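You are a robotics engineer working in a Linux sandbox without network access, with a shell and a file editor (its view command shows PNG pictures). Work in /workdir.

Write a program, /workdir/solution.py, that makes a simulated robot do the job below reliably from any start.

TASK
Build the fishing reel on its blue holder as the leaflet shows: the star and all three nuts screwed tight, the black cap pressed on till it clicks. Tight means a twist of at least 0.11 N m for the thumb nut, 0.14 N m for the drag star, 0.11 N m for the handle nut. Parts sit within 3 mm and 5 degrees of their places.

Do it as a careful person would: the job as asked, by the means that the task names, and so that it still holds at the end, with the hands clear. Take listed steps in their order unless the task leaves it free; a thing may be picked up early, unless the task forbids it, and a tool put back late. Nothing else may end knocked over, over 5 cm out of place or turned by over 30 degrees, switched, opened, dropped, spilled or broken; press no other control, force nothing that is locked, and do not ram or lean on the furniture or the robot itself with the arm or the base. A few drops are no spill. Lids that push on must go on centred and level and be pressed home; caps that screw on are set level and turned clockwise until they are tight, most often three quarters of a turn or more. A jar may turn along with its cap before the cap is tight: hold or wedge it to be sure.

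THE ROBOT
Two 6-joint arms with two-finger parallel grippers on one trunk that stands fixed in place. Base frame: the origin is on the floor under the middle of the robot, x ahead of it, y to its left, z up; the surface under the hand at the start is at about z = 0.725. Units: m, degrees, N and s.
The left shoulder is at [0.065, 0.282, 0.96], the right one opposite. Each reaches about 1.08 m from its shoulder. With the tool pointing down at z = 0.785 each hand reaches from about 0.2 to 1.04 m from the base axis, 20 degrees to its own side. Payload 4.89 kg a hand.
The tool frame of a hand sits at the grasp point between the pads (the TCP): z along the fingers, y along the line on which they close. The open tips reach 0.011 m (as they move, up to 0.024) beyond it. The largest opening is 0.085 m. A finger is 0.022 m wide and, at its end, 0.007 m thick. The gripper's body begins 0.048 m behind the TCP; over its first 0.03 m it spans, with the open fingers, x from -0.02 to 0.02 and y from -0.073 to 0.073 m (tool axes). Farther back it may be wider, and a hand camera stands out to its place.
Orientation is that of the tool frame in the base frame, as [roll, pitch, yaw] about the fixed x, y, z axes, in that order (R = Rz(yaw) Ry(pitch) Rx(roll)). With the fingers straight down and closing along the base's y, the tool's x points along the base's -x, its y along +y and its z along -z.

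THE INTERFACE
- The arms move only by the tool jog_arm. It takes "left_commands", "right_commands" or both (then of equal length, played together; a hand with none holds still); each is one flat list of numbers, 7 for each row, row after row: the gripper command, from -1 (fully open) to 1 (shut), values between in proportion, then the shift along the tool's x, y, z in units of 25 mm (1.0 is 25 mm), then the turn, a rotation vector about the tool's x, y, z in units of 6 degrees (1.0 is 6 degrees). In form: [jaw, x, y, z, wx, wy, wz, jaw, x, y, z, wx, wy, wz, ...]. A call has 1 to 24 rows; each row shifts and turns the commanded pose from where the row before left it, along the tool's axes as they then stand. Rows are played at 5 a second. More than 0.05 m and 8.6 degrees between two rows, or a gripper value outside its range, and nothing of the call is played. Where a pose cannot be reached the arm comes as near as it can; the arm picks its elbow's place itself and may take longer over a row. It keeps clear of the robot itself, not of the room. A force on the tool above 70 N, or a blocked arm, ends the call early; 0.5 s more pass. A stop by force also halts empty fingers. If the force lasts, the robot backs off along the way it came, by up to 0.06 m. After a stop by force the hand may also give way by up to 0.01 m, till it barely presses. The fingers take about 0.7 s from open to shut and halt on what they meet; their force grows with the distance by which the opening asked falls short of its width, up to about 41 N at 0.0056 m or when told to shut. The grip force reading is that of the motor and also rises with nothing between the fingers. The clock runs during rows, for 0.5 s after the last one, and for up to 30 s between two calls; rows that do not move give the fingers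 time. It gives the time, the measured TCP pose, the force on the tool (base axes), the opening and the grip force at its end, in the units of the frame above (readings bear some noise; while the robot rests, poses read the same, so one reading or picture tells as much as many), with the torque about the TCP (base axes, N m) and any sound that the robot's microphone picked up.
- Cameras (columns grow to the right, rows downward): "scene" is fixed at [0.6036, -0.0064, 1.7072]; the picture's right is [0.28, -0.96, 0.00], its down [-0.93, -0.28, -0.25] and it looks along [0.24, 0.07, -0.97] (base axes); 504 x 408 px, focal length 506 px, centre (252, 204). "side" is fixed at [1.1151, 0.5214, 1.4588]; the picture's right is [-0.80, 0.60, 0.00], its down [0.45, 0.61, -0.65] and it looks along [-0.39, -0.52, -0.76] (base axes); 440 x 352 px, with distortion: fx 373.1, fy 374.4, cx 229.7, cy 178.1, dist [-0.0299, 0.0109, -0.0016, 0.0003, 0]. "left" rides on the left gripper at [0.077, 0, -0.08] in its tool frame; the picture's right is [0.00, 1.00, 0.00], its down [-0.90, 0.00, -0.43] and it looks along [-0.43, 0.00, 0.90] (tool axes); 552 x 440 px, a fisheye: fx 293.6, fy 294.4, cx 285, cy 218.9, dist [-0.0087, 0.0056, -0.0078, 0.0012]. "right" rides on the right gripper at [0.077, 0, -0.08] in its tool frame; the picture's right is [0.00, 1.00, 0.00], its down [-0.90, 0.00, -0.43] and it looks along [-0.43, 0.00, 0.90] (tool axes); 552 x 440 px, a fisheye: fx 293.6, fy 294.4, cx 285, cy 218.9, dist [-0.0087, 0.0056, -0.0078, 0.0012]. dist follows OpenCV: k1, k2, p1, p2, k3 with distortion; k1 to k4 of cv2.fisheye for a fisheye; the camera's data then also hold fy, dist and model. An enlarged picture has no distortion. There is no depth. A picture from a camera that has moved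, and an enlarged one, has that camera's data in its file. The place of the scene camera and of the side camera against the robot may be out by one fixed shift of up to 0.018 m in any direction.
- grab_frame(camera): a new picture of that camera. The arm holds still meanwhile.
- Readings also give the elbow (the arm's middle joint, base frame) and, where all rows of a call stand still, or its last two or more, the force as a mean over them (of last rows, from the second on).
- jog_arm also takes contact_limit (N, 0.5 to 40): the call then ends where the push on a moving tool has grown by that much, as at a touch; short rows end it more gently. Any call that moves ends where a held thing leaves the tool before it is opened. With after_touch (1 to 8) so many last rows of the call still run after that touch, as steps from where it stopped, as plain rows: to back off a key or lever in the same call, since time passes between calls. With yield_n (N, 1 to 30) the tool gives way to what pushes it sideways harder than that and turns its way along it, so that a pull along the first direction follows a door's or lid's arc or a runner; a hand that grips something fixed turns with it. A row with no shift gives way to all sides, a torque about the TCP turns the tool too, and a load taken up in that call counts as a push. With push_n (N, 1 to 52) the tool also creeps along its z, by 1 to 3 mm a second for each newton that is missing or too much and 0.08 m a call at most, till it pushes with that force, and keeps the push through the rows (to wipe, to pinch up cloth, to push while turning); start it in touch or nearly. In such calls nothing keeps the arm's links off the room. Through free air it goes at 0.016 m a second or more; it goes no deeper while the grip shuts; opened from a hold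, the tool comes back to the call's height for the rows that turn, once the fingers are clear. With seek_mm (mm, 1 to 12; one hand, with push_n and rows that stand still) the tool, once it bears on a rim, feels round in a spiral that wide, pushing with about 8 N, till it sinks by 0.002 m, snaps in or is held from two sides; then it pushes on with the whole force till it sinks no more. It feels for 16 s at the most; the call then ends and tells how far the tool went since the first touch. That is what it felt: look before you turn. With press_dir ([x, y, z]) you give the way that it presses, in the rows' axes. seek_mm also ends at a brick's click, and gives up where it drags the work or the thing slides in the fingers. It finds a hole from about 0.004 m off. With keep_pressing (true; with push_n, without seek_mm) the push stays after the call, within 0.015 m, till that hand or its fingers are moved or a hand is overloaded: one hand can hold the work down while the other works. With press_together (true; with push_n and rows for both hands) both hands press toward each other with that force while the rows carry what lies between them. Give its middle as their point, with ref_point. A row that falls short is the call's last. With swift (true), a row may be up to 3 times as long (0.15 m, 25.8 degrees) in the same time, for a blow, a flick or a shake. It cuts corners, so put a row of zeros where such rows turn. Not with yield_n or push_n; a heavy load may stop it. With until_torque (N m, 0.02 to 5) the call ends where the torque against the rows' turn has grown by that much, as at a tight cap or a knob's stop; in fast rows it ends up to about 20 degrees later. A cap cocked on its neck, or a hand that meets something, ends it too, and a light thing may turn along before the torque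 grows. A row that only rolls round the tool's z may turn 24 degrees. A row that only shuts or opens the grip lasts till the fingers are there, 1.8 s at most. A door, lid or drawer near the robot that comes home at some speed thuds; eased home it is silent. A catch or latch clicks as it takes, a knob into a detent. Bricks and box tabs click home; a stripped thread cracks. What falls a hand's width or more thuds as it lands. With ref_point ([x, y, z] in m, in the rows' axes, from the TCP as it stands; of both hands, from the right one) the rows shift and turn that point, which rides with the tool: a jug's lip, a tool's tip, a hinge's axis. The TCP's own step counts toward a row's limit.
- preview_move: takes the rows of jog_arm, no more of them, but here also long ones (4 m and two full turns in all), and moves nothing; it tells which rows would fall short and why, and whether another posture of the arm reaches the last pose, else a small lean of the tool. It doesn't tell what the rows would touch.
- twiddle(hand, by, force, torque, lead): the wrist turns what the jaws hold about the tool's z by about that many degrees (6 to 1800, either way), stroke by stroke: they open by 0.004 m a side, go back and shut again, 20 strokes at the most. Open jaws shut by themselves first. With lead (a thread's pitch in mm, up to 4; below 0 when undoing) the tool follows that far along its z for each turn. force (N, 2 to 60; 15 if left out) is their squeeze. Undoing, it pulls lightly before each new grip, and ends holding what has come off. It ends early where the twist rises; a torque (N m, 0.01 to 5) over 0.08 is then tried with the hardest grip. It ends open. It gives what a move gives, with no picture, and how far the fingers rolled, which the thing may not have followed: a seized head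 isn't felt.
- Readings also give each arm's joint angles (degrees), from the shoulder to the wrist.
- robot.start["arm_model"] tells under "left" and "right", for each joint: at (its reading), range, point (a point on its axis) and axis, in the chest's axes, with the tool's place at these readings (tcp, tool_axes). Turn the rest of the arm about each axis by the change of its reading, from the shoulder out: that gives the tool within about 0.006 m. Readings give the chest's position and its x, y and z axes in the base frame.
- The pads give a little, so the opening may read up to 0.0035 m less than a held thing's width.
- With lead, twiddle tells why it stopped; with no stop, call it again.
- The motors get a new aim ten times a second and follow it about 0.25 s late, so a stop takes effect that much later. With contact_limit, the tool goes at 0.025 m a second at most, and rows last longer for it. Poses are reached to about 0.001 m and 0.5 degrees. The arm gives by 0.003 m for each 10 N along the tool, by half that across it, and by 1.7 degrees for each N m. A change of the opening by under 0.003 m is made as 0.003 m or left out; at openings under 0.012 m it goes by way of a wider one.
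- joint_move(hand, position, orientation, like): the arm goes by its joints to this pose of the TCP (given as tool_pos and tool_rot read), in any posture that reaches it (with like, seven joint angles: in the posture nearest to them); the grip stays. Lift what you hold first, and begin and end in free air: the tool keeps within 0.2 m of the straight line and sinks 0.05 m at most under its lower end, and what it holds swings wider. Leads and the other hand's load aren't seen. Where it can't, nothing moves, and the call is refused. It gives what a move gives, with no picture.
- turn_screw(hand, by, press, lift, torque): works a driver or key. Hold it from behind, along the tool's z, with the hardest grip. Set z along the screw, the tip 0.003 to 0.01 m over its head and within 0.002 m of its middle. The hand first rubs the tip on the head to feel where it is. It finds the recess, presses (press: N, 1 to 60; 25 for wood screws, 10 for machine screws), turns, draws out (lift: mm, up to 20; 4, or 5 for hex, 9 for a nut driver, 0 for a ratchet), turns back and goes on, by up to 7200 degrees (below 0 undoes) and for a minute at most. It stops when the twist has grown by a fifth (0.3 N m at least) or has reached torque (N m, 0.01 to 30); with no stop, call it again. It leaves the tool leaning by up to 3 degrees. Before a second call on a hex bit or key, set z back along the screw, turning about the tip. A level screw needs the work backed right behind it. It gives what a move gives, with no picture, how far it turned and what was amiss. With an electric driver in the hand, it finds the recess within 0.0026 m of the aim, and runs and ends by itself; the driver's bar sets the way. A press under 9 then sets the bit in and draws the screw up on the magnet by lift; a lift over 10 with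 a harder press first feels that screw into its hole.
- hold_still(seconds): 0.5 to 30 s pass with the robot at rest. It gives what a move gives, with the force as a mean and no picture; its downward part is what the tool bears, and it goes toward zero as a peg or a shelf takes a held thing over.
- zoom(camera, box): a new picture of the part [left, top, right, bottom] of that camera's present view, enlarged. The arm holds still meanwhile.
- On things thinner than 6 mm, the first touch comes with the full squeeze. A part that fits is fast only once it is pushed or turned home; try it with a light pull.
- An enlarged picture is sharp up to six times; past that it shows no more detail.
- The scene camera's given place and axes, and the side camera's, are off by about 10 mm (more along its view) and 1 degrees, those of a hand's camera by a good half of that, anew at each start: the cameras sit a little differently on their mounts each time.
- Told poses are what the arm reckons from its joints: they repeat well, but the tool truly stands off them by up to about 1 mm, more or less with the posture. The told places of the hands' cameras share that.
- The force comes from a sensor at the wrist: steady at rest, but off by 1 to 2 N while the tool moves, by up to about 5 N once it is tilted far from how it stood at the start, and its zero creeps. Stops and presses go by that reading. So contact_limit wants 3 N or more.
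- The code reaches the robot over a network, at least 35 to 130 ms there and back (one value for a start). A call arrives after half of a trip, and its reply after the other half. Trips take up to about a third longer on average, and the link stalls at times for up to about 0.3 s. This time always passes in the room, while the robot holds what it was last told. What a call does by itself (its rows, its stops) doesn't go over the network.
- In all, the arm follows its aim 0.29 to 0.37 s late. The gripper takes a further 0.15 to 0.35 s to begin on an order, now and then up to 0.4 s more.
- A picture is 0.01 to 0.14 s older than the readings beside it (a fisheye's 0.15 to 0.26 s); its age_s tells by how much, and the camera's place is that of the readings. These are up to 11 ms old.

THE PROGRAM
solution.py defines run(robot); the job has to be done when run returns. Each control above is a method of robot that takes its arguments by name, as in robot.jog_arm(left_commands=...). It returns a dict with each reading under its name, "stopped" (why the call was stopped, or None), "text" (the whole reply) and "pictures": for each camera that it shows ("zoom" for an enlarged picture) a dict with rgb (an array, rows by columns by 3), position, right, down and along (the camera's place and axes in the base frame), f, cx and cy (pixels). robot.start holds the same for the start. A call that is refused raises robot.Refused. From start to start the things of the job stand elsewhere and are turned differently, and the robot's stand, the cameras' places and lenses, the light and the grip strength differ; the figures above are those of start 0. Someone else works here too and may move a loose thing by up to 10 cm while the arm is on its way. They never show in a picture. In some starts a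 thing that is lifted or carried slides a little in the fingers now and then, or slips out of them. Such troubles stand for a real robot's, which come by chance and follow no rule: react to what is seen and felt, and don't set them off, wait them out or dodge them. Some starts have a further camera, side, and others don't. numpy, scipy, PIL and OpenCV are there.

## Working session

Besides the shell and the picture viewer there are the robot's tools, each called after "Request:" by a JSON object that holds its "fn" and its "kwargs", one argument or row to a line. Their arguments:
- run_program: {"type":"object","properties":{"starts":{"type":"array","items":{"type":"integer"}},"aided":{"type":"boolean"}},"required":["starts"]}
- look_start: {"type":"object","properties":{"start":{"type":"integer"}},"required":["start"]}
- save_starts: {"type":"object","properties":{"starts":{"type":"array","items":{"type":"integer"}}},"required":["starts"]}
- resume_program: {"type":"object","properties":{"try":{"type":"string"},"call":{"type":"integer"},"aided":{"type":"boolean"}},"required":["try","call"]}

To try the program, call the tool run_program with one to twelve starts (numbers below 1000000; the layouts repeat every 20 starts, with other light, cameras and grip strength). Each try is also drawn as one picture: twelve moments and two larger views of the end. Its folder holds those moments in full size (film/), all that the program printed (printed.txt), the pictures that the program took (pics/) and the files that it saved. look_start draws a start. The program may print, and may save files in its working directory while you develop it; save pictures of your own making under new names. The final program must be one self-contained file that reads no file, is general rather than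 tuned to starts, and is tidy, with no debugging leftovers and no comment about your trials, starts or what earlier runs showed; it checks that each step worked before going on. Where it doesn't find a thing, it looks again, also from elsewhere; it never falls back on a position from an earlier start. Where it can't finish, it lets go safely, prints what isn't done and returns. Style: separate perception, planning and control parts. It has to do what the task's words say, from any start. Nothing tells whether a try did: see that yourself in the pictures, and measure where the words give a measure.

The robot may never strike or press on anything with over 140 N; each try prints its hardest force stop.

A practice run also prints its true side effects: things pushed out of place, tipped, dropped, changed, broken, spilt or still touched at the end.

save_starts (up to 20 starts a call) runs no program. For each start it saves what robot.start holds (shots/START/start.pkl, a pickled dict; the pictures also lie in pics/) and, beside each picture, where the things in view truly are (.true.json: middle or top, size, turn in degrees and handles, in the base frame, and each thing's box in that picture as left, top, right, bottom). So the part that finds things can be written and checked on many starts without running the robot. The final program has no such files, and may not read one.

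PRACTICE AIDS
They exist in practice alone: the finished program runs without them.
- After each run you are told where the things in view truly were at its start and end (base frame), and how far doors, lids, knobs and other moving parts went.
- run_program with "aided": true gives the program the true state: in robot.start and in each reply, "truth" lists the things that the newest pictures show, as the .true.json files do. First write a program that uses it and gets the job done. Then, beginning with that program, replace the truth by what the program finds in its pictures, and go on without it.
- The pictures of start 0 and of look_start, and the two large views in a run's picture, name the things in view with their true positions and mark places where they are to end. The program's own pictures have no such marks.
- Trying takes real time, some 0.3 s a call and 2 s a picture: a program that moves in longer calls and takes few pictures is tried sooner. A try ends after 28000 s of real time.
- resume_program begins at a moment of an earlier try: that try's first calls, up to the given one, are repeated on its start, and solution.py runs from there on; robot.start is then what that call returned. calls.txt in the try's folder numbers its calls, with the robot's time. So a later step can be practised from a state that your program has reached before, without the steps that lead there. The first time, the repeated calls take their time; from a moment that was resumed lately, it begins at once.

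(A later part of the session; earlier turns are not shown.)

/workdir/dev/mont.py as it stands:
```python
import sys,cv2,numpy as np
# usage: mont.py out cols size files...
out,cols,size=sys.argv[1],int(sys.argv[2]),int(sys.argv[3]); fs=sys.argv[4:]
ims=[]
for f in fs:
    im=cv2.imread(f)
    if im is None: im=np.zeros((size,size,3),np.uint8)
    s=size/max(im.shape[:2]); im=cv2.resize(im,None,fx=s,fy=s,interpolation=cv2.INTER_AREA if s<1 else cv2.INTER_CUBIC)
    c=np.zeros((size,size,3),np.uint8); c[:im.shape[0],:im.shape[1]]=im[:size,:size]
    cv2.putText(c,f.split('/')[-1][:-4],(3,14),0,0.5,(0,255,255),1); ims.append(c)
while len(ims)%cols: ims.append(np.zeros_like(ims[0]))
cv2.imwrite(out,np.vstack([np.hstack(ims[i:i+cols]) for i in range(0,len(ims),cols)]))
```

```bash
cd /workdir
mkdir -p src; cat > src/00_head.py <<'EOF'
"""Builds the fishing reel on its holder, in the order of the leaflet.

Lengths are millimetres, forces newtons and angles degrees; only class Hand
and class Eye convert to the robot's units.  The file has five parts: geometry,
the shapes of the parts, perception, planning, control, and then the job.
"""
from dataclasses import dataclass, field

import cv2
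import numpy as np
from scipy.spatial.transform import Rotation

# ----------------------------------------------------------------------------
# Geometry
# ----------------------------------------------------------------------------

UP = np.array([0.0, 0.0, 1.0])


class Trouble(Exception):
    """A step did not work."""


def turn(axis, degrees):
    """Rotation matrix about an axis."""
    axis = np.asarray(axis, float)
    return Rotation.from_rotvec(axis / np.linalg.norm(axis) * np.radians(degrees)).as_matrix()


def wrap(degrees, period=360.0):
    return (degrees + period / 2) % period - period / 2


def unit(v):
    return v / np.maximum(np.linalg.norm(v, axis=-1, keepdims=True), 1e-12)


class Pose:
    """A rigid placement: the columns of R are its axes, p is its origin."""

    def __init__(self, R=None, p=(0.0, 0.0, 0.0)):
        self.R = np.eye(3) if R is None else np.array(R, float)
        self.p = np.array(p, float)

    def __matmul__(self, other):
        return Pose(self.R @ other.R, self.R @ other.p + self.p)

    def __call__(self, points):
        return np.asarray(points, float) @ self.R.T + self.p

    def inverse(self):
        return Pose(self.R.T, -self.R.T @ self.p)

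    def shifted(self, by):
        return Pose(self.R, self.p + np.asarray(by, float))

    def raised(self, by):
        return self.shifted((0.0, 0.0, by))

    def swung(self, centre, degrees, axis=UP):
        """This pose turned about a line through a point."""
        R = turn(axis, degrees)
        return Pose(R @ self.R, R @ (self.p - centre) + centre)

    @property
    def yaw(self):
        return np.degrees(np.arctan2(self.R[1, 0], self.R[0, 0]))

    @property
    def tilt(self):
        return np.degrees(np.arccos(np.clip(self.R[2, 2], -1, 1)))


def placed(x=0.0, y=0.0, z=0.0, yaw=0.0):
    return Pose(turn(UP, yaw), (x, y, z))


def tool_axes(heading, lean):
    """Fingers down and leaning by `lean` toward `heading`; the camera is on the other side."""
    return turn(UP, 180.0 + heading) @ turn((0, 1, 0), lean) @ turn((1, 0, 0), 180.0)


def angle_between(a, b):
    return np.degrees(Rotation.from_matrix(a.R.T @ b.R).magnitude())
EOF
cat > dev/ctl0.py <<'EOF'
# first-pass planning + control used for exploration
import sys,time,pickle; sys.path.insert(0,'/workdir/dev')
exec(open('/workdir/src/00_head.py').read())
MOUNT=Pose(np.array([[0,1,0],[-0.9029,0,-0.4298],[-0.4298,0,0.9029]]).T,(77,0,-80))
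def tip_reach(w): return 10.6+np.sqrt(57.1**2-(w/2-5)**2)-43.06
def box_points(x,y,z,step):
    ax=[np.linspace(a,b,max(2,int(np.ceil((b-a)/step))+1)) for a,b in (x,y,z)]
    g=np.stack(np.meshgrid(*ax,indexing='ij'),-1)
    return np.concatenate([g[[0,-1]].reshape(-1,3),g[:,[0,-1]].reshape(-1,3),g[:,:,-1].reshape(-1,3)])
def hand_points(w):
    t,h=tip_reach(w),w/2
    f=[box_points((-11,11),(h,h+7.5),(t-37.5,t),2.5),box_points((-7.5,7.5),(h+7,h+14),(t-40,t-7),3),box_points((-14,14),(h,h+33),(t-55,t-38),3.5)]
    for k in np.linspace(0,1,5):
        y=(1-k)*(h+33)+k*(62+w*0.13); z=(1-k)*(t-46)+k*-68
        f.append(box_points((-20,20),(y-20,y),(z-8,z),4))
    f.append(box_points((-20,20),(max(h,7),h+14),(-55,t-42),4))
    f=np.concatenate(f)
    return np.concatenate([f,f*[1,-1,1],box_points((-20,20),(-40,40),(-78,-48),4),box_points((-50,45),(-45,45),(-130,-77),6),box_points((58,98),(-17,17),(-112,-70),5)])
def reach(side,T):
    s=-1 if side=='left' else 1
    z=T.R[:,2]; W=T.p-242*z-np.array([60,-420*s,960]); d=np.hypot(W[0],W[1])
    a=np.arctan2(W[1],W[0])-np.arcsin(s*134/d); u=np.array([np.cos(a),np.sin(a),0]); v=np.array([-u[1],u[0],0])
    e=unit(np.cross(z,v)); C=W-100*e
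    roll=np.degrees(np.arctan2(np.cross(-e,T.R[:,0])@z,-e@T.R[:,0]))
    return 817-np.hypot(C@u,C[2]),roll
class Hand:
    def __init__(s,robot,side):
        s.robot,s.side=robot,side; s.read(robot.start); s.aim=s.pose; s.jaw=-1.0; s.t0=time.time()
    def read(s,r):
        k=s.side; s.pose=Pose(Rotation.from_euler('xyz',r[k+'_tool_rot'],degrees=True).as_matrix(),np.array(r[k+'_tool_pos'])*1e3)
        s.force=np.array(r[k+'_wrist_force']); s.torque=np.array(r[k+'_wrist_torque']); s.width=r[k+'_width']*1e3; s.last=r; return r
    def show(s,tag):
        r=s.last; extra=[l for l in r['text'].split('\n') if not l.startswith(('left','right','time','chest'))]
        print(f"{tag:14s} t={r['time']:.0f}/{time.time()-s.t0:.0f} p={s.pose.p.round(1)} d={(s.pose.p-s.aim.p).round(1)} a={angle_between(s.pose,s.aim):.1f} F={s.force} T={s.torque} w={s.width:.1f} g={r[s.side+'_finger_force']}",(r['stopped'] or '')[:110],extra or '',flush=True)
    def path(s,*goals,step=48,ang=8.3):
        out=[];a=s.aim
        for b in goals:
            rv=Rotation.from_matrix(a.R.T@b.R).as_rotvec()
            n=max(1,int(np.ceil(max(np.linalg.norm(b.p-a.p)/step,np.degrees(np.linalg.norm(rv))/ang))))
            out+=[Pose(a.R@Rotation.from_rotvec(rv*k/n).as_matrix(),a.p+(b.p-a.p)*k/n) for k in range(1,n+1)]; a=b
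        return out
    def play(s,poses,jaws=None,**opt):
        jaws=jaws or [s.jaw]*len(poses)
        for i in range(0,len(poses),24):
            rows=[];a=s.aim
            for b,j in zip(poses[i:i+24],jaws[i:i+24]):
                d=a.inverse()@b; rows+=[j,*(d.p/25),*(Rotation.from_matrix(d.R).as_rotvec(degrees=True)/6)]; a=b
            r=s.read(s.robot.jog_arm(**{s.side+'_commands':[float(v) for v in rows]},**opt)); s.jaw=j
            if r['stopped']:
                s.aim=s.pose; return r
            s.aim=a
        return r
    def go(s,*goals,step=48,**opt): return s.play(s.path(*goals,step=step),**opt)
    def travel(s,T):
        e=Rotation.from_matrix(T.R).as_euler('xyz',degrees=True)
        s.read(s.robot.joint_move(hand=s.side,position=(T.p/1e3).tolist(),orientation=e.tolist())); s.aim=T
    def grip(s,w):
        return s.play([s.aim],[float(np.clip(1-2*w/85,-1,1))])
    def shoot(s,target,size,name):
        cam=s.pose@MOUNT; c=cam.inverse()(target); r=np.hypot(c[0],c[1]); th=np.arctan2(r,c[2]); u=np.array([285,218.9])+293.6*th*c[:2]/r
        h=max(size/2/np.linalg.norm(c)*293.6,40)
        z=s.robot.zoom(camera=s.side,box=[int(max(u[0]-h,0)),int(max(u[1]-h,0)),int(min(u[0]+h,552)),int(min(u[1]+h,440))]); p=z['pictures']['zoom']
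        cv2.imwrite(name+'.png',p['rgb'][::-1,::-1,::-1]); pickle.dump(dict(pic=p,R=s.pose.R,p=s.pose.p,side=s.side,width=s.width,truth=z.get('truth')),open(name+'.pkl','wb'))
        return z
SOL={'spool':[(0,0,28,47),(0,0,8,56)],'plate':[(0,0,40,4),(0,-24,23,4),(0,-24,4.75,61),(0,-24,2.5,79)],'ratchet':[(0,0,13,7)],'pinion':[(0,0,6.5,15)],'gear':[(0,0,17,10)],
 'carbon':[(0,0,15,2)],'steel':[(0,0,15,2)],'sleeve':[(0,0,8,20)],'cover':[(0,0,40,31),(0,-24,23,31),(0,0,9,41)],'nut':[(0,0,8,13)],'cap':[(0,0,12,14)],'star':[(0,0,25,10)],
 'crank':[(0,y,7,7) for y in range(-40,41,8)]+[(0,0,9,8),(0,42,9,28),(0,-42,9,28)],'blue':[(0,0,8,18)],
 'holder':[(x,y,22,10) for x in (-42,0,42) for y in (-42,0,42)]+[(0,0,40,24),(0,0,2.5,104)]+[(s*33.4,5.9,r,z) for s in (1,-1) for r,z in ((3.7,72),(2.5,116.5))]+[(s*20,-28.6,3.4,72) for s in (1,-1)]+[(45,y,4,62) for y in range(-24,36,5)]}
class Map:
    def __init__(s,things,margin,floor=737.0):
        s.H=np.full((1200,1400),floor,np.float32)
        cs=[]
        for k,T in things:
            for x,y,r,z in SOL[k]: c=T((x,y,z)); cs.append((c[2],c[0],c[1],r))
        for z,x,y,r in sorted(cs): cv2.circle(s.H,(int(x*16),int((y+600)*16)),int((r+margin)*16),float(z),-1,shift=4)
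    def gap(s,T,pts):
        q=T(pts); return float((q[:,2]-s.H[np.rint(q[:,1]+600).astype(int),np.rint(q[:,0]).astype(int)]).min())
def grasp(site,heading,lean):
    x,y,w,tipz=site; R=tool_axes(heading,lean); sg=1 if lean>=0 else -1
    corner=np.array([11*sg,0,tip_reach(w)]); fwd=np.array([np.cos(np.radians(heading)),np.sin(np.radians(heading)),0])
    return Pose(R,np.array([x,y,tipz])-sg*fwd*(11-4.5*abs(lean)/25)-R@corner)
EOF
python3 - <<'EOF'
import sys; sys.path.insert(0,'/workdir/dev')
from ctl0 import *
print(reach('left',Pose(tool_axes(0,0),(685.3,306.1,985))),reach('right',Pose(tool_axes(0,0),(604.7,-131.3,1011.7))), 817-2*408.5*np.cos(np.radians(88.5/2)))
for side,p in (('left',(890,-124,915)),('right',(890,26,925)),('left',(923,56,880)),('right',(923,-44,880)),('left',(950,121,830))):
    print(side,p)
    for lean in (0,10,20,30):
        print('  ',lean,[f'{h}:{reach(side,Pose(tool_axes(h,lean),p))[0]:.0f}' for h in range(-90,91,15)])
EOF
```

```text
(np.float64(231.29895086178738), np.float64(1.8474935015024436)) (np.float64(235.62088330225606), np.float64(15.370096552694159)) 231.78131222205752
left (890, -124, 915)
   0 ['-90:-88', '-75:-88', '-60:-88', '-45:-88', '-30:-88', '-15:-88', '0:-88', '15:-88', '30:-88', '45:-88', '60:-88', '75:-88', '90:-88']
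   10 ['-90:-64', '-75:-55', '-60:-48', '-45:-45', '-30:-44', '-15:-46', '0:-51', '15:-58', '30:-68', '45:-79', '60:-90', '75:-102', '90:-113']
   20 ['-90:-41', '-75:-23', '-60:-11', '-45:-4', '-30:-2', '-15:-7', '0:-16', '15:-31', '30:-49', '45:-70', '60:-93', '75:-116', '90:-137']
   30 ['-90:-19', '-75:5', '-60:23', '-45:32', '-30:34', '-15:28', '0:14', '15:-7', '30:-32', '45:-63', '60:-96', '75:-130', '90:-162']
right (890, 26, 925)
   0 ['-90:-41', '-75:-41', '-60:-41', '-45:-41', '-30:-41', '-15:-41', '0:-41', '15:-41', '30:-41', '45:-41', '60:-41', '75:-41', '90:-41']
   10 ['-90:-62', '-75:-51', '-60:-39', '-45:-28', '-30:-17', '-15:-8', '0:-1', '15:3', '30:4', '45:2', '60:-3', '75:-11', '90:-20']
   20 ['-90:-83', '-75:-61', '-60:-38', '-45:-15', '-30:5', '-15:22', '0:35', '15:43', '30:46', '45:42', '60:33', '75:19', '90:-0']
   30 ['-90:-104', '-75:-71', '-60:-37', '-45:-5', '-30:25', '-15:49', '0:68', '15:79', '30:83', '45:79', '60:66', '75:46', '90:18']
left (923, 56, 880)
   0 ['-90:-26', '-75:-26', '-60:-26', '-45:-26', '-30:-26', '-15:-26', '0:-26', '15:-26', '30:-26', '45:-26', '60:-26', '75:-26', '90:-26']
   10 ['-90:-9', '-75:1', '-60:9', '-45:15', '-30:18', '-15:18', '0:15', '15:9', '30:1', '45:-9', '60:-20', '75:-32', '90:-43']
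   20 ['-90:7', '-75:27', '-60:43', '-45:53', '-30:59', '-15:58', '0:52', '15:41', '30:25', '45:6', '60:-15', '75:-38', '90:-61']
   30 ['-90:21', '-75:50', '-60:72', '-45:87', '-30:94', '-15:93', '0:84', '15:68', '30:46', '45:19', '60:-12', '75:-45', '90:-79']
right (923, -44, 880)
   0 ['-90:-30', '-75:-30', '-60:-30', '-45:-30', '-30:-30', '-15:-30', '0:-30', '15:-30', '30:-30', '45:-30', '60:-30', '75:-30', '90:-30']
   10 ['-90:-48', '-75:-37', '-60:-25', '-45:-14', '-30:-4', '-15:4', '0:10', '15:13', '30:13', '45:11', '60:5', '75:-3', '90:-13']
   20 ['-90:-66', '-75:-44', '-60:-21', '-45:1', '-30:20', '-15:36', '0:47', '15:53', '30:54', '45:49', '60:38', '75:23', '90:3']
   30 ['-90:-85', '-75:-52', '-60:-18', '-45:13', '-30:41', '-15:63', '0:79', '15:88', '30:90', '45:83', '60:68', '75:46', '90:18']
left (950, 121, 830)
   0 ['-90:-20', '-75:-20', '-60:-20', '-45:-20', '-30:-20', '-15:-20', '0:-20', '15:-20', '30:-20', '45:-20', '60:-20', '75:-20', '90:-20']
   10 ['-90:-6', '-75:4', '-60:13', '-45:19', '-30:23', '-15:23', '0:21', '15:16', '30:9', '45:-1', '60:-11', '75:-23', '90:-34']
   20 ['-90:5', '-75:26', '-60:43', '-45:55', '-30:62', '-15:63', '0:58', '15:49', '30:34', '45:16', '60:-4', '75:-27', '90:-49']
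   30 ['-90:16', '-75:45', '-60:69', '-45:86', '-30:95', '-15:96', '0:89', '15:75', '30:55', '45:30', '60:1', '75:-32', '90:-65']
```

```bash
cd /workdir; cat > dev/exp1.py <<'EOF'
from ctl0 import *
SITES={'spool':(0,0,56,33),'plate':(0,-24,9.5,38),'ratchet':(0,0,26,-2.5),'pinion':(0,0,13,3),'gear':(0,0,34,0),'carbon':(0,0,30,-5),'steel':(0,0,30,-5),'sleeve':(0,0,16,6),
 'cover':(0,0,18,32.2),'nut':(0,0,16,3),'cap':(0,0,24,4),'star':(0,0,50,1.5),'crank':(0,0,18,1.2),'blue':(0,0,16,7)}
KEYED={'plate','cover','crank','star'}
NAME={'braid spool':'spool','drive plate':'plate','pinion':'pinion','ratchet wheel':'ratchet','main gear':'gear','carbon washer':'carbon','steel washer':'steel','spacer sleeve':'sleeve','side cover':'cover','crank handle':'crank','thumb nut':'nut','spool cap':'cap','drag star':'star'}
# kind, x,y, seat z (above board), shaft tip z
STEPS=[('spool',0,0,24,104),('plate',0,0,72,116.5),('ratchet',0,-24,76,151),('pinion',0,0,80,104),('gear',0,-24,83,151),('carbon',0,-24,93,151),('steel',0,-24,95,151),('carbon',0,-24,97,151),('steel',0,-24,99,151),('sleeve',0,-24,101,151),('cover',0,0,76,151)]
def world(start):
    tr=start['truth']; tr=tr['things'] if isinstance(tr,dict) else tr
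    L=[]
    for t in tr:
        k=NAME[t['name']]; T=placed(t['centre'][0]*1e3,t['centre'][1]*1e3,t['foot_top_z'][0]*1e3,t['yaw']+90)
        if k in('plate','cover'): T=T@placed(0,3.5,0)
        if k=='plate': T.p=np.round(T.p/5)*5; T.p[2]=747
        if k in('carbon','steel'): T.p[2]=744.6
        if k=='gear': H=placed(T.p[0]+30,T.p[1]-255,737)
        L.append([k,T])
    return L,H
def plan(k,T,goal,entry,others,leans,sides=('left','right')):
    site=SITES[k]; w=site[2]; po=hand_points(w+9); pc=hand_points(w)
    mp=Map(others+[[k,T]],2.0); mg=Map(others,3.0); best=None
    for side in sides:
      for lean in leans:
        picks=[];places=[]
        for h in range(-120,121,10):
            hp=h-T.yaw
            if k=='star': hp=round(hp/60)*60+30
            if k=='crank': hp=round((hp-90)/180)*180+90
            G=grasp(site,hp,lean); P=T@G
            if abs(reach(side,P)[1])<150 and min(reach(side,P)[0],reach(side,P.raised(40))[0])>5:
                g=mp.gap(P,po)
                if g>0.5: picks.append((-abs(reach(side,P)[1])/300+min(reach(side,P)[0],20)/20+min(g,2),hp,G))
        for sc,hp,G in (picks if k in KEYED-{'star'} else sorted(picks,key=lambda a:-a[0])[:1]):
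            for gy in ([0] if k in KEYED-{'star','crank'} else [0,180] if k=='crank' else [h-hp for h in range(-120,121,10)]):
                Q=goal@placed(yaw=gy)@G; hi=Q.raised(entry-goal.p[2]+10); m,roll=reach(side,hi)
                if m<5 or abs(roll)>150: continue
                drop=max(0,1.0-min(mg.gap(Q,po),mg.gap(Q,pc)))
                s=sc-drop/2-abs(lean)/20+min(m,20)/20-abs(roll)/300
                if best is None or s>best[0]: best=(s,side,lean,hp,gy,G,Q,drop)
    return best
PARK={'left':Pose(tool_axes(0,0),(560,400,1000)),'right':Pose(tool_axes(0,0),(560,-400,1000))}
def high(side,P,z):
    P=P.raised(z-P.p[2]); b=np.array([60,420 if side=='left' else -420,z])
    while reach(side,P)[0]<6: P=P.shifted(unit(b-P.p)*3)
    return P
def fetch(hands,k,T,goal,entry,others,leans,n,sides=('left','right')):
    b=plan(k,T,goal,entry,others,leans,sides); _,side,lean,hp,gy,G,Q,drop=b
    print(f'== {n} {k} {side} lean {lean} pickheading {hp+T.yaw:.0f} place {hp+gy:.0f} drop {drop:.1f}')
    h=hands[side]; o=hands['left' if side=='right' else 'right']
    if np.linalg.norm(o.aim.p-PARK[o.side].p)>1: o.go(high(o.side,o.aim,max(o.aim.p[2],945)),PARK[o.side])
    P=T@G; w=SITES[k][2]; top=max(s[3] for s in SOL[k])
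    h.jaw=1-2*(w+9)/85
    h.go(high(side,h.aim,max(h.aim.p[2],945)),high(side,P,945),high(side,P,P.p[2]+60)); h.go(h.aim)
    h.shoot(T((0,0,top/2)),60 if k not in('plate','cover','crank','spool') else 130,f'{n}_{k}_pre')
    h.go(P.raised(top-SITES[k][3]+8)); h.go(P,contact_limit=6); h.show('down')
    h.grip(0); h.show('grip')
    sz=50 if k not in('plate','cover','crank','spool') else 110
    h.shoot(T((0,0,top/2)),sz,f'{n}_{k}_grip')
    E=Q.raised(entry-goal.p[2]); z=max(E.p[2]+25,P.p[2]-T.p[2]+905)
    h.go(P.raised(25),step=15); h.show('lift')
    h.go(high(side,P,z),high(side,E,z),E.raised(8)); h.go(h.aim); h.show('over')
    h.shoot((h.pose@G.inverse())((0,0,top/2-6)),sz+10,f'{n}_{k}_over')
    return h,G,Q,E,drop
def leave(h,k,goal,n):
    w=SITES[k][2]; h.grip(w+9); h.show('open'); h.go(high(h.side,h.aim,max(h.aim.p[2]+50,925))); h.show('up')
    h.shoot(goal((0,0,10)),120,f'{n}_{k}_done')
def run(robot):
    L,H=world(robot.start); hands={s:Hand(robot,s) for s in PARK}; built=[['holder',H]]
    leans=(0,8,15,25) if H.p[0]<800 else (20,25)
    for n,(k,x,y,z,tip) in enumerate(STEPS):
        it=next(i for i in L if i[0]==k); L.remove(it); goal=H@placed(x,y,z)
        h,G,Q,E,drop=fetch(hands,k,it[1],goal,737+tip,L+built,leans,n)
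        end=Q.raised(drop if drop>0 else -1.5)
        for a in range(3):
            h.go(end,step=5,contact_limit=6); h.show(f'in {h.pose.p[2]-Q.p[2]:.1f}')
            if h.pose.p[2]-end.p[2]<3.5: break
            h.shoot((h.pose@G.inverse())((0,0,5)),110,f'{n}_{k}_stuck{a}')
        if h.pose.p[2]-end.p[2]>3.5: print('STUCK'); return
        leave(h,k,goal,n); built.append([k,goal])
EOF
cat > solution.py <<'EOF'
import sys; sys.path.insert(0,'/workdir/dev')
from exp1 import run
EOF
cd dev; python3 - <<'EOF'
from exp1 import *
import json
for s in (0,1):
    L,H=world({'truth':json.load(open(f'/workdir/shots/{s}/pics/000_scene.true.json'))}); built=[['holder',H]]
    leans=(0,8,15,25) if H.p[0]<800 else (20,25)
    for n,(k,x,y,z,tip) in enumerate(STEPS):
        it=next(i for i in L if i[0]==k); L.remove(it); goal=H@placed(x,y,z); t=time.time()
        b=plan(k,it[1],goal,737+tip,L+built,leans); built.append([k,goal])
        print(s,k,it[1].p,b and (b[1],b[2],round(b[3]+it[1].yaw),round(b[3]+b[4]),round(b[7],1)),round(time.time()-t,2))
EOF
```

```text
0 spool [894. 156. 737.] ('left', 20, -10, 0, 0) 0.06
0 plate [900. 295. 747.] ('left', 20, -10, -10, 0) 0.04
0 ratchet [810. 230. 742.] ('left', 20, 0, 60, 3.5) 0.06
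0 pinion [765.  60. 737.] ('left', 25, -20, -80, 0) 0.05
0 gear [810. 305. 742.] ('left', 20, 0, -60, 0) 0.05
0 carbon [730.  320.  744.6] ('left', 20, 0, -50, 6.0) 0.06
0 steel [730.  196.  744.6] ('left', 20, -10, -50, 6.0) 0.06
0 carbon [730.  258.  744.6] ('right', 20, 40, 50, 6.0) 0.06
0 steel [730.  134.  744.6] ('right', 20, 30, 30, 6.0) 0.06
0 sleeve [770. 186. 737.] ('left', 20, -10, -90, 21.3) 0.06
0 cover [927.02330097 -70.34706665 737.        ] None 0.03
1 spool [855. 125. 737.] ('left', 0, -10, 0, 0) 0.1
1 plate [850. 245. 747.] ('left', 0, -20, -20, 0) 0.09
1 ratchet [760. 180. 742.] ('right', 15, 30, 60, 3.5) 0.12
1 pinion [881. -61. 737.] ('right', 8, 10, -80, 0) 0.09
1 gear [760. 255. 742.] ('left', 0, 0, -70, 0) 0.1
1 carbon [680.  270.  744.6] ('left', 0, 0, -70, 6.0) 0.12
1 steel [680.  146.  744.6] ('left', 0, -10, -50, 6.0) 0.13
1 carbon [680.  208.  744.6] ('left', 0, -10, -50, 6.0) 0.14
1 steel [680.   84.  744.6] ('left', 0, -20, -50, 6.0) 0.13
1 sleeve [866.  -1. 737.] None 0.06
1 cover [ 848.  -127.5  737. ] ('right', 8, 90, 90, 0) 0.09
```

```bash
cd /workdir/dev; sed -i 's/mg=Map(others,3.0)/mg=Map(others,2.0)/; s/range(-120,121,10)/range(-180,180,10)/g' exp1.py; sed -i "s/leans=(0,8,15,25) if H.p\[0\]<800 else (20,25)/leans=(0,8,15,25) if L[0][1].p[0]>850 else (20,25)/" exp1.py; python3 - <<'EOF'
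from exp1 import *
import json
for s in (18,1):
    L,H=world({'truth':json.load(open(f'/workdir/shots/{s}/pics/000_scene.true.json'))}); built=[['holder',H]]
    leans=(0,8,15,25) if L[0][1].p[0]>850 else (20,25)
    for n,(k,x,y,z,tip) in enumerate(STEPS):
        it=next(i for i in L if i[0]==k); L.remove(it); goal=H@placed(x,y,z); t=time.time()
        b=plan(k,it[1],goal,737+tip,L+built,leans); built.append([k,goal])
        print(s,k,it[1].p,b and (b[1],b[2],round(b[3]+it[1].yaw),round(b[3]+b[4]),round(b[7],1)),round(time.time()-t,2))
EOF
```

```text
18 spool [825. 122. 737.] ('left', 20, -10, 0, 0) 0.07
18 plate [850. 245. 747.] ('left', 20, -10, -10, 0) 0.05
18 ratchet [760. 180. 742.] ('right', 20, 30, 50, 3.5) 0.07
18 pinion [692.  21. 737.] ('left', 20, -20, -60, 0) 0.07
18 gear [760. 255. 742.] ('left', 20, 0, -60, 0) 0.07
18 carbon [680.  270.  744.6] ('left', 20, 0, -50, 6.0) 0.07
18 steel [680.  146.  744.6] ('left', 20, -10, -40, 6.0) 0.07
18 carbon [680.  208.  744.6] ('left', 20, -10, -40, 6.0) 0.07
18 steel [680.   84.  744.6] ('right', 20, 30, 30, 6.0) 0.07
18 sleeve [721. -78. 737.] ('right', 20, 20, 20, 0) 0.07
18 cover [ 848.  -127.5  737. ] ('right', 20, 90, 90, 0) 0.05
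1 spool [855. 125. 737.] ('left', 0, -10, 0, 0) 0.11
1 plate [850. 245. 747.] ('left', 0, -20, -20, 0) 0.1
1 ratchet [760. 180. 742.] ('right', 15, 30, 50, 3.5) 0.13
1 pinion [881. -61. 737.] ('right', 8, 10, -70, 0) 0.1
1 gear [760. 255. 742.] ('left', 0, 0, -60, 0) 0.11
1 carbon [680.  270.  744.6] ('left', 0, 0, -60, 6.0) 0.12
1 steel [680.  146.  744.6] ('left', 0, -10, -50, 6.0) 0.14
1 carbon [680.  208.  744.6] ('left', 0, -10, -50, 6.0) 0.14
1 steel [680.   84.  744.6] ('left', 0, -20, -50, 6.0) 0.14
1 sleeve [866.  -1. 737.] None 0.06
1 cover [ 848.  -127.5  737. ] ('right', 0, 80, 80, 0) 0.1
```

```bash
cd /workdir/dev; python3 - <<'EOF'
s=open('ctl0.py').read()
s=s.replace("box_points((-20,20),(-40,40),(-78,-48),4),box_points((-50,45),(-45,45),(-130,-77),6),box_points((58,98),(-17,17),(-112,-70),5)",
"box_points((-20,20),(-22,22),(-70,-48),4),box_points((-20,20),(-44,44),(-105,-66),4),box_points((-54,-20),(-19,19),(-125,-78),4),box_points((-36,36),(-36,36),(-150,-100),4),box_points((60,97),(-17,17),(-112,-77),4)")
open('ctl0.py','w').write(s)
EOF
python3 - <<'EOF'
from exp1 import *
import json
for s in (1,):
    L,H=world({'truth':json.load(open(f'/workdir/shots/{s}/pics/000_scene.true.json'))}); built=[['holder',H]]
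    leans=(0,8,15,25) if L[0][1].p[0]>850 else (20,25)
    for n,(k,x,y,z,tip) in enumerate(STEPS):
        it=next(i for i in L if i[0]==k); L.remove(it); goal=H@placed(x,y,z); t=time.time()
        b=plan(k,it[1],goal,737+tip,L+built,leans); built.append([k,goal])
        print(s,k,it[1].p,b and (b[1],b[2],round(b[3]+it[1].yaw),round(b[3]+b[4]),round(b[7],1)),round(time.time()-t,2))
EOF
```

```text
1 spool [855. 125. 737.] ('left', 0, -10, 0, 0) 0.15
1 plate [850. 245. 747.] ('left', 0, -20, -20, 0) 0.13
1 ratchet [760. 180. 742.] ('right', 15, 30, 50, 3.5) 0.17
1 pinion [881. -61. 737.] ('right', 8, 10, -70, 0) 0.13
1 gear [760. 255. 742.] ('left', 0, 0, -60, 0) 0.15
1 carbon [680.  270.  744.6] ('left', 0, 0, -60, 6.0) 0.17
1 steel [680.  146.  744.6] ('left', 0, -10, -50, 6.0) 0.19
1 carbon [680.  208.  744.6] ('left', 0, -10, -50, 6.0) 0.19
1 steel [680.   84.  744.6] ('left', 0, -20, -50, 6.0) 0.19
1 sleeve [866.  -1. 737.] None 0.08
1 cover [ 848.  -127.5  737. ] ('right', 0, 80, 80, 0) 0.12
```

```bash
cd /workdir/dev; sed -i "s/L\[0\]\[1\].p\[0\]>850/L[0][1].p[0]>830/" exp1.py
```

```text
(no output)
```

Request:
{"fn": "run_program", "kwargs": {
  "starts": [9,18],
  "aided": true
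}}

```text
start 9: the program ran to its end; ended at 228 s after 173 calls; force stops 0; side effects: none; picture: runs/009_start9/film.png
truly, at the start (base frame, m): braid spool middle [0.836, 0.134, 0.765], turned -14.0 degrees; drive plate middle [0.85, 0.241, 0.786], turned -90.0 degrees; pinion middle [0.713, 0.033, 0.744], turned 138.0 degrees; ratchet wheel middle [0.76, 0.18, 0.745], turned -90.0 degrees; main gear middle [0.76, 0.255, 0.747], turned -90.0 degrees; carbon washer middle [0.68, 0.27, 0.746], turned -90.0 degrees; steel washer middle [0.68, 0.146, 0.746], turned -90.0 degrees; carbon washer middle [0.68, 0.208, 0.746], turned -90.0 degrees; steel washer middle [0.68, 0.084, 0.746], turned -90.0 degrees; spacer sleeve middle [0.776, 0.128, 0.747], turned 96.0 degrees; side cover middle [0.848, -0.131, 0.757], turned -90.0 degrees; crank handle middle [0.771, -0.265, 0.751], turned -11.0 degrees; thumb nut middle [0.669, -0.015, 0.743], turned 83.0 degrees; thumb nut middle [0.885, -0.059, 0.743], turned -178.0 degrees; spool cap middle [0.895, -0.308, 0.744], turned 154.0 degrees; drag star middle [0.76, -0.205, 0.746], turned -90.0 degrees
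truly, at the end (base frame, m): braid spool middle [0.79, 0.001, 0.789], turned -4.0 degrees; drive plate middle [0.79, -0.004, 0.848], turned -90.0 degrees; pinion middle [0.789, 0.001, 0.824], turned 58.0 degrees; ratchet wheel middle [0.79, -0.024, 0.816], turned -70.0 degrees; main gear middle [0.79, -0.024, 0.825], turned -140.0 degrees; carbon washer middle [0.79, -0.024, 0.831], turned -149.0 degrees; steel washer middle [0.79, -0.024, 0.833], turned -123.0 degrees; carbon washer middle [0.79, -0.024, 0.834], turned -124.0 degrees; steel washer middle [0.79, -0.024, 0.836], turned -124.0 degrees; spacer sleeve middle [0.79, -0.025, 0.847], turned 87.0 degrees; side cover middle [0.79, -0.004, 0.833], turned -90.0 degrees; crank handle middle [0.771, -0.265, 0.751], turned -11.0 degrees; thumb nut middle [0.669, -0.015, 0.743], turned 83.0 degrees; thumb nut middle [0.885, -0.059, 0.743], turned -178.0 degrees; spool cap middle [0.895, -0.308, 0.744], turned 154.0 degrees; drag star middle [0.76, -0.205, 0.746], turned -90.0 degrees
g=0.0  
== 9 sleeve right lean 0 pickheading 30 place 20 drop 0.0
down           t=196/357 p=[776.7 127.8 768.2] d=[ 0.7 -0.2  0.6] a=0.2 F=[-0.1  0.3  0.3] T=[-0.03 -0.01  0.01] w=24.8 g=0.1  
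grip           t=198/367 p=[776.5 127.7 768.9] d=[ 0.5 -0.3  1.3] a=0.2 F=[ 0.4 -0.1  1.6] T=[-0.03 -0.01  0.  ] w=16.0 g=41.0  
lift           t=199/374 p=[776.6 128.  792.8] d=[0.6 0.  0.2] a=0.2 F=[ 0.1 -0.2 -0.5] T=[ 0.04  0.01 -0.01] w=16.0 g=41.0  
over           t=202/378 p=[789.8 -24.5 926.7] d=[-0.2 -0.5  0.1] a=0.3 F=[ 0.4  0.2 -0.1] T=[-0.02  0.04  0.01] w=16.0 g=40.2  
in 0.5         t=206/424 p=[790.4 -23.9 869.1] d=[0. 0. 0.] a=0.0 F=[0.2 0.5 0.4] T=[0.   0.02 0.  ] w=16.0 g=40.7 stopped in row 12 (right hand): the force on the tool changed by as much as was asked; the commanded pose now  ["stopped in row 12 (right hand): the force on the tool changed by as much as was asked; the commanded pose now lies on the row's line, as far along as the tool got"]
open           t=207/441 p=[790.4 -23.9 869.1] d=[0. 0. 0.] a=0.0 F=[0.1 0.3 0. ] T=[-0.05  0.    0.  ] w=24.8 g=0.1  
up             t=208/442 p=[789.9 -24.1 924.9] d=[-0.5 -0.2 -0.1] a=0.0 F=[ 0.4  0.1 -0.3] T=[-0.02  0.06 -0.01] w=24.8 g=0.1  
== 10 cover right lean 0 pickheading 80 place 80 drop 0.0
down           t=215/449 p=[ 848.2 -127.6  793.2] d=[ 0.2 -0.1 -0.5] a=0.1 F=[-0.2  0.1  0.1] T=[ 0.   -0.03  0.01] w=27.6 g=0.1  
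grip           t=216/456 p=[ 848.1 -127.6  794.2] d=[ 0.1 -0.1  0.5] a=0.1 F=[ 0.  -0.2  0.2] T=[ 0.02 -0.02 -0.01] w=17.5 g=41.1  
lift           t=217/463 p=[ 848.1 -127.6  818.5] d=[ 0.1 -0.1 -0.2] a=0.1 F=[-0.1  0.2 -1. ] T=[-0.02 -0.02 -0.02] w=17.5 g=40.2  
over           t=221/468 p=[ 7.895e+02 -4.000e-01  9.524e+02] d=[-0.5 -0.4 -0.3] a=0.1 F=[ 0.   0.1 -0.4] T=[0.   0.01 0.  ] w=17.5 g=40.9  
in 0.5         t=225/492 p=[7.900e+02 3.000e-01 8.702e+02] d=[0. 0. 0.] a=0.0 F=[-0.3  0.6  1. ] T=[ 0.    0.01 -0.03] w=17.5 g=40.7 stopped in row 17 (right hand): the force on the tool changed by as much as was asked; the commanded pose now  ["stopped in row 17 (right hand): the force on the tool changed by as much as was asked; the commanded pose now lies on the row's line, as far along as the tool got"]
open           t=226/501 p=[ 7.894e+02 -4.000e-01  8.702e+02] d=[-0.6 -0.7  0. ] a=0.0 F=[0.2 0.1 0.2] T=[-0.01  0.03  0.  ] w=26.8 g=0.0  
up             t=228/502 p=[7.90e+02 1.00e-01 9.25e+02] d=[ 0.  -0.2  0. ] a=0.1 F=[-0.1  0.3 -0.6] T=[-0.04 -0.02 -0.02] w=26.8 g=0.1

start 18: the program ran to its end; ended at 85 s after 65 calls; force stops 0; side effects: reel frame is still touched; picture: runs/009_start18/film.png
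truly, at the start (base frame, m): braid spool middle [0.825, 0.122, 0.765], turned 93.0 degrees; drive plate middle [0.85, 0.241, 0.786], turned -90.0 degrees; pinion middle [0.692, 0.021, 0.744], turned 8.0 degrees; ratchet wheel middle [0.76, 0.18, 0.745], turned -90.0 degrees; main gear middle [0.76, 0.255, 0.747], turned -90.0 degrees; carbon washer middle [0.68, 0.27, 0.746], turned -90.0 degrees; steel washer middle [0.68, 0.146, 0.746], turned -90.0 degrees; carbon washer middle [0.68, 0.208, 0.746], turned -90.0 degrees; steel washer middle [0.68, 0.084, 0.746], turned -90.0 degrees; spacer sleeve middle [0.721, -0.078, 0.747], turned -170.0 degrees; side cover middle [0.848, -0.131, 0.757], turned -90.0 degrees; crank handle middle [0.756, -0.309, 0.751], turned -146.0 degrees; thumb nut middle [0.733, 0.134, 0.743], turned -137.0 degrees; thumb nut middle [0.678, -0.088, 0.743], turned -90.0 degrees; spool cap middle [0.732, -0.151, 0.744], turned -126.0 degrees; drag star middle [0.76, -0.205, 0.746], turned -90.0 degrees
truly, at the end (base frame, m): braid spool middle [0.79, 0.0, 0.789], turned 103.0 degrees; drive plate middle [0.79, -0.003, 0.848], turned -90.0 degrees; pinion middle [0.728, 0.101, 0.744], turned 7.0 degrees; ratchet wheel middle [0.79, -0.024, 0.816], turned -70.0 degrees; main gear middle [0.76, 0.255, 0.747], turned -90.0 degrees; carbon washer middle [0.68, 0.27, 0.746], turned -90.0 degrees; steel washer middle [0.68, 0.146, 0.746], turned -90.0 degrees; carbon washer middle [0.68, 0.208, 0.746], turned -90.0 degrees; steel washer middle [0.68, 0.084, 0.746], turned -90.0 degrees; spacer sleeve middle [0.721, -0.078, 0.747], turned -170.0 degrees; side cover middle [0.848, -0.131, 0.757], turned -90.0 degrees; crank handle middle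 [0.756, -0.309, 0.751], turned -146.0 degrees; thumb nut middle [0.733, 0.134, 0.743], turned -137.0 degrees; thumb nut middle [0.678, -0.088, 0.743], turned -90.0 degrees; spool cap middle [0.732, -0.151, 0.744], turned -126.0 degrees; drag star middle [0.76, -0.205, 0.746], turned -90.0 degrees
 p=[755.9 176.9 765.7] d=[ 0.5 -0.5 -0.2] a=0.1 F=[-0.8  0.1  1.9] T=[-0.07 -0.1  -0.04] w=26.0 g=43.1  
lift           t=56/91 p=[755.9 176.7 791. ] d=[ 0.5 -0.7  0.1] a=0.1 F=[-0.6 -0.2  0.8] T=[-0.01 -0.04 -0.03] w=26.0 g=42.7  
over           t=59/96 p=[787.1 -28.2 920. ] d=[ 0.5 -0.1  0.1] a=0.4 F=[-0.5 -0.2  0.7] T=[-0.02 -0.04 -0.02] w=26.0 g=42.7  
in 2.9         t=63/103 p=[787.  -28.2 839.8] d=[ 0.4 -0.1 -0.6] a=0.4 F=[-0.3  0.3  1.3] T=[-0.1   0.01 -0.02] w=26.0 g=42.8  
open           t=65/105 p=[787.1 -28.2 839.8] d=[ 0.5 -0.1 -0.6] a=0.2 F=[-0.3  0.1  1. ] T=[-0.06 -0.01 -0.02] w=34.8 g=0.0  
up             t=66/106 p=[787.  -28.3 924. ] d=[ 0.4 -0.2 -1. ] a=0.2 F=[-0.5 -0.2  0.8] T=[-0.02 -0.02 -0.04] w=34.8 g=0.2  
== 3 pinion left lean 20 pickheading -20 place -60 drop 0.0
down           t=75/118 p=[685.8  22.9 766.6] d=[-1.   0.  -0.3] a=0.1 F=[-1.5  1.6 -0.1] T=[-0.22 -0.2  -0.02] w=22.1 g=0.1  
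grip           t=76/124 p=[687.   21.9 768. ] d=[ 0.2 -1.   1.1] a=0.3 F=[ 1.6 -1.7  1.1] T=[-0.31 -0.24 -0.01] w=0.0 g=34.6  
lift           t=78/129 p=[686.3  23.2 791.6] d=[-0.5  0.3 -0.3] a=0.1 F=[-1.2  1.3 -0.4] T=[-0.18 -0.15 -0.03] w=0.0 g=34.2  
over           t=81/133 p=[786.6   5.2 878.3] d=[-0.7  0.5 -0.6] a=0.3 F=[-1.1  1.1 -0.1] T=[-0.18 -0.13  0.03] w=0.0 g=34.8  
in 17.5        t=83/137 p=[786.5   5.1 864.4] d=[0. 0. 0.] a=0.0 F=[-0.9  2.2  0.6] T=[-0.26 -0.08  0.  ] w=0.0 g=34.3 stopped in row 5 (left hand): the force on the tool changed by as much as was asked; the commanded pose now li ["stopped in row 5 (left hand): the force on the tool changed by as much as was asked; the commanded pose now lies on the row's line, as far along as the tool got"]
in 17.4        t=84/143 p=[786.4   5.2 864.3] d=[0. 0. 0.] a=0.0 F=[-2.3  2.1  1.1] T=[-0.19 -0.21  0.06] w=0.0 g=35.0 stopped in row 3 (left hand): the force on the tool changed by as much as was asked; the commanded pose now li ["stopped in row 3 (left hand): the force on the tool changed by as much as was asked; the commanded pose now lies on the row's line, as far along as the tool got"]
in 17.4        t=85/149 p=[786.3   5.1 864.3] d=[0. 0. 0.] a=0.0 F=[-1.5  1.6  0.5] T=[-0.18 -0.14  0.04] w=0.0 g=34.7 stopped in row 3 (left hand): the force on the tool changed by as much as was asked; the commanded pose now li ["stopped in row 3 (left hand): the force on the tool changed by as much as was asked; the commanded pose now lies on the row's line, as far along as the tool got"]
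STUCK
```

```bash
cd /workdir/runs/009_start9; grep -E "^(==|in|grip)" printed.txt | sed 's/stopped in row.*/STOP/; s/T=\[[^]]*\]//' | cut -c1-130 | head -30; python3 ../../dev/mont.py /workdir/tmp/m1.png 6 270 0_*pre.png 0_*over.png 1_*over.png 2_*over.png 3_*over.png 5_*pre.png 5_*grip.png 5_*over.png 5_*done.png 8_*done.png 9_*over.png 9_*done.png 10_*over.png 10_*done.png ../009_start18/1_*over.png ../009_start18/2_*over.png ../009_start18/2_*done.png ../009_start18/3_*pre.png
```

```text
== 0 spool left lean 0 pickheading -10 place 0 drop 0.0
grip           t=11/14 p=[836.1 133.7 789.3] d=[ 0.1 -0.3 -0.5] a=0.2 F=[-0.3  0.6  0.9]  w=56.0 g=39.9  
in -0.5        t=19/34 p=[ 7.906e+02 -1.000e-01  8.133e+02] d=[ 0.6 -0.1  1. ] a=0.1 F=[-0.7  0.1  2.5]  w=56.0 g=40.8  
== 1 plate left lean 0 pickheading -20 place -20 drop 0.0
grip           t=31/49 p=[849.9 221.1 808.8] d=[-0.1  0.1 -0.8] a=0.2 F=[0.2 0.5 0.5]  w=9.6 g=41.0  
in -0.8        t=39/64 p=[790.2 -24.4 870.8] d=[ 0.2 -0.4  0.7] a=0.2 F=[0.4 0.5 3.1]  w=9.6 g=40.9  
== 2 ratchet right lean 15 pickheading 30 place 50 drop 3.5
grip           t=54/82 p=[756.5 177.9 765.8] d=[-0.1 -0.1  0.2] a=0.1 F=[-0.1  0.4 -0.2]  w=26.0 g=40.8  
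in 3.7         t=62/97 p=[786.9 -27.2 840.3] d=[-0.6 -0.2  0.2] a=0.1 F=[-0.1  0.2 -0.8]  w=26.0 g=41.3  
== 3 pinion left lean 8 pickheading 10 place -70 drop 0.0
grip           t=76/122 p=[711.9  32.4 767.6] d=[0.  0.  0.1] a=0.0 F=[0.2 0.1 1.2]  w=12.7 g=40.9  
in 23.7        t=84/138 p=[789.1   1.7 869.6] d=[0. 0. 0.] a=0.0 F=[ 0.5  0.  -0.9]  w=12.7 g=40.9 STOP
in 1.6         t=86/149 p=[789.1   1.9 847.5] d=[0. 0. 0.] a=0.0 F=[-0.3  0.   0.8]  w=12.7 g=40.1 STOP
== 4 gear left lean 0 pickheading 0 place -60 drop 0.0
grip           t=97/167 p=[760.8 255.4 763.9] d=[ 0.8  0.4 -1.5] a=0.2 F=[0.  0.6 0.2]  w=34.1 g=41.1  
in -0.7        t=107/181 p=[789.9 -23.8 842.7] d=[-0.1  0.2  0.8] a=0.3 F=[ 0.   0.3 -0.2]  w=33.5 g=40.6  
== 5 carbon left lean 0 pickheading 0 place -60 drop 6.0
grip           t=117/195 p=[680.7 270.5 763. ] d=[ 0.7  0.5 -0.4] a=0.3 F=[ 0.4 -0.6  0.5]  w=30.0 g=40.6  
in 6.1         t=125/214 p=[789.5 -23.2 854.9] d=[-0.5  0.8  0.1] a=0.1 F=[-0.2  0.6  0.3]  w=30.0 g=40.8  
== 6 steel left lean 0 pickheading -10 place -50 drop 6.0
grip           t=135/228 p=[680.2 146.8 763.4] d=[0.2 0.8 0. ] a=0.3 F=[1.  0.5 0.6]  w=29.3 g=40.7  
in 6.9         t=143/246 p=[789.9 -23.5 857.7] d=[-0.1  0.5  0.9] a=0.4 F=[ 0.4 -0.4  0.3]  w=29.3 g=40.9  
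== 7 carbon left lean 0 pickheading -10 place -50 drop 6.0
grip           t=153/263 p=[680.6 208.6 763.9] d=[0.6 0.6 0.5] a=0.4 F=[0.  0.8 0.9]  w=29.3 g=40.8  
in 34.5        t=161/286 p=[790.3 -22.9 887.3] d=[0. 0. 0.] a=0.0 F=[ 0.9  0.2 -0.5]  w=29.3 g=41.0 STOP
in 6.1         t=163/294 p=[789.4 -23.7 858.9] d=[-0.6  0.3  0.1] a=0.3 F=[0.  0.3 0.8]  w=29.3 g=40.6  
== 8 steel left lean 0 pickheading -20 place -50 drop 6.0
grip           t=173/312 p=[679.9  84.  762.7] d=[-0.1  0.  -0.7] a=0.3 F=[ 0.  -0.1  0.7]  w=29.3 g=40.5  
in 6.0         t=182/340 p=[789.  -24.  860.8] d=[-1.  0.  0.] a=0.5 F=[1.  0.  0.7]  w=29.3 g=40.6  
== 9 sleeve right lean 0 pickheading 30 place 20 drop 0.0
```

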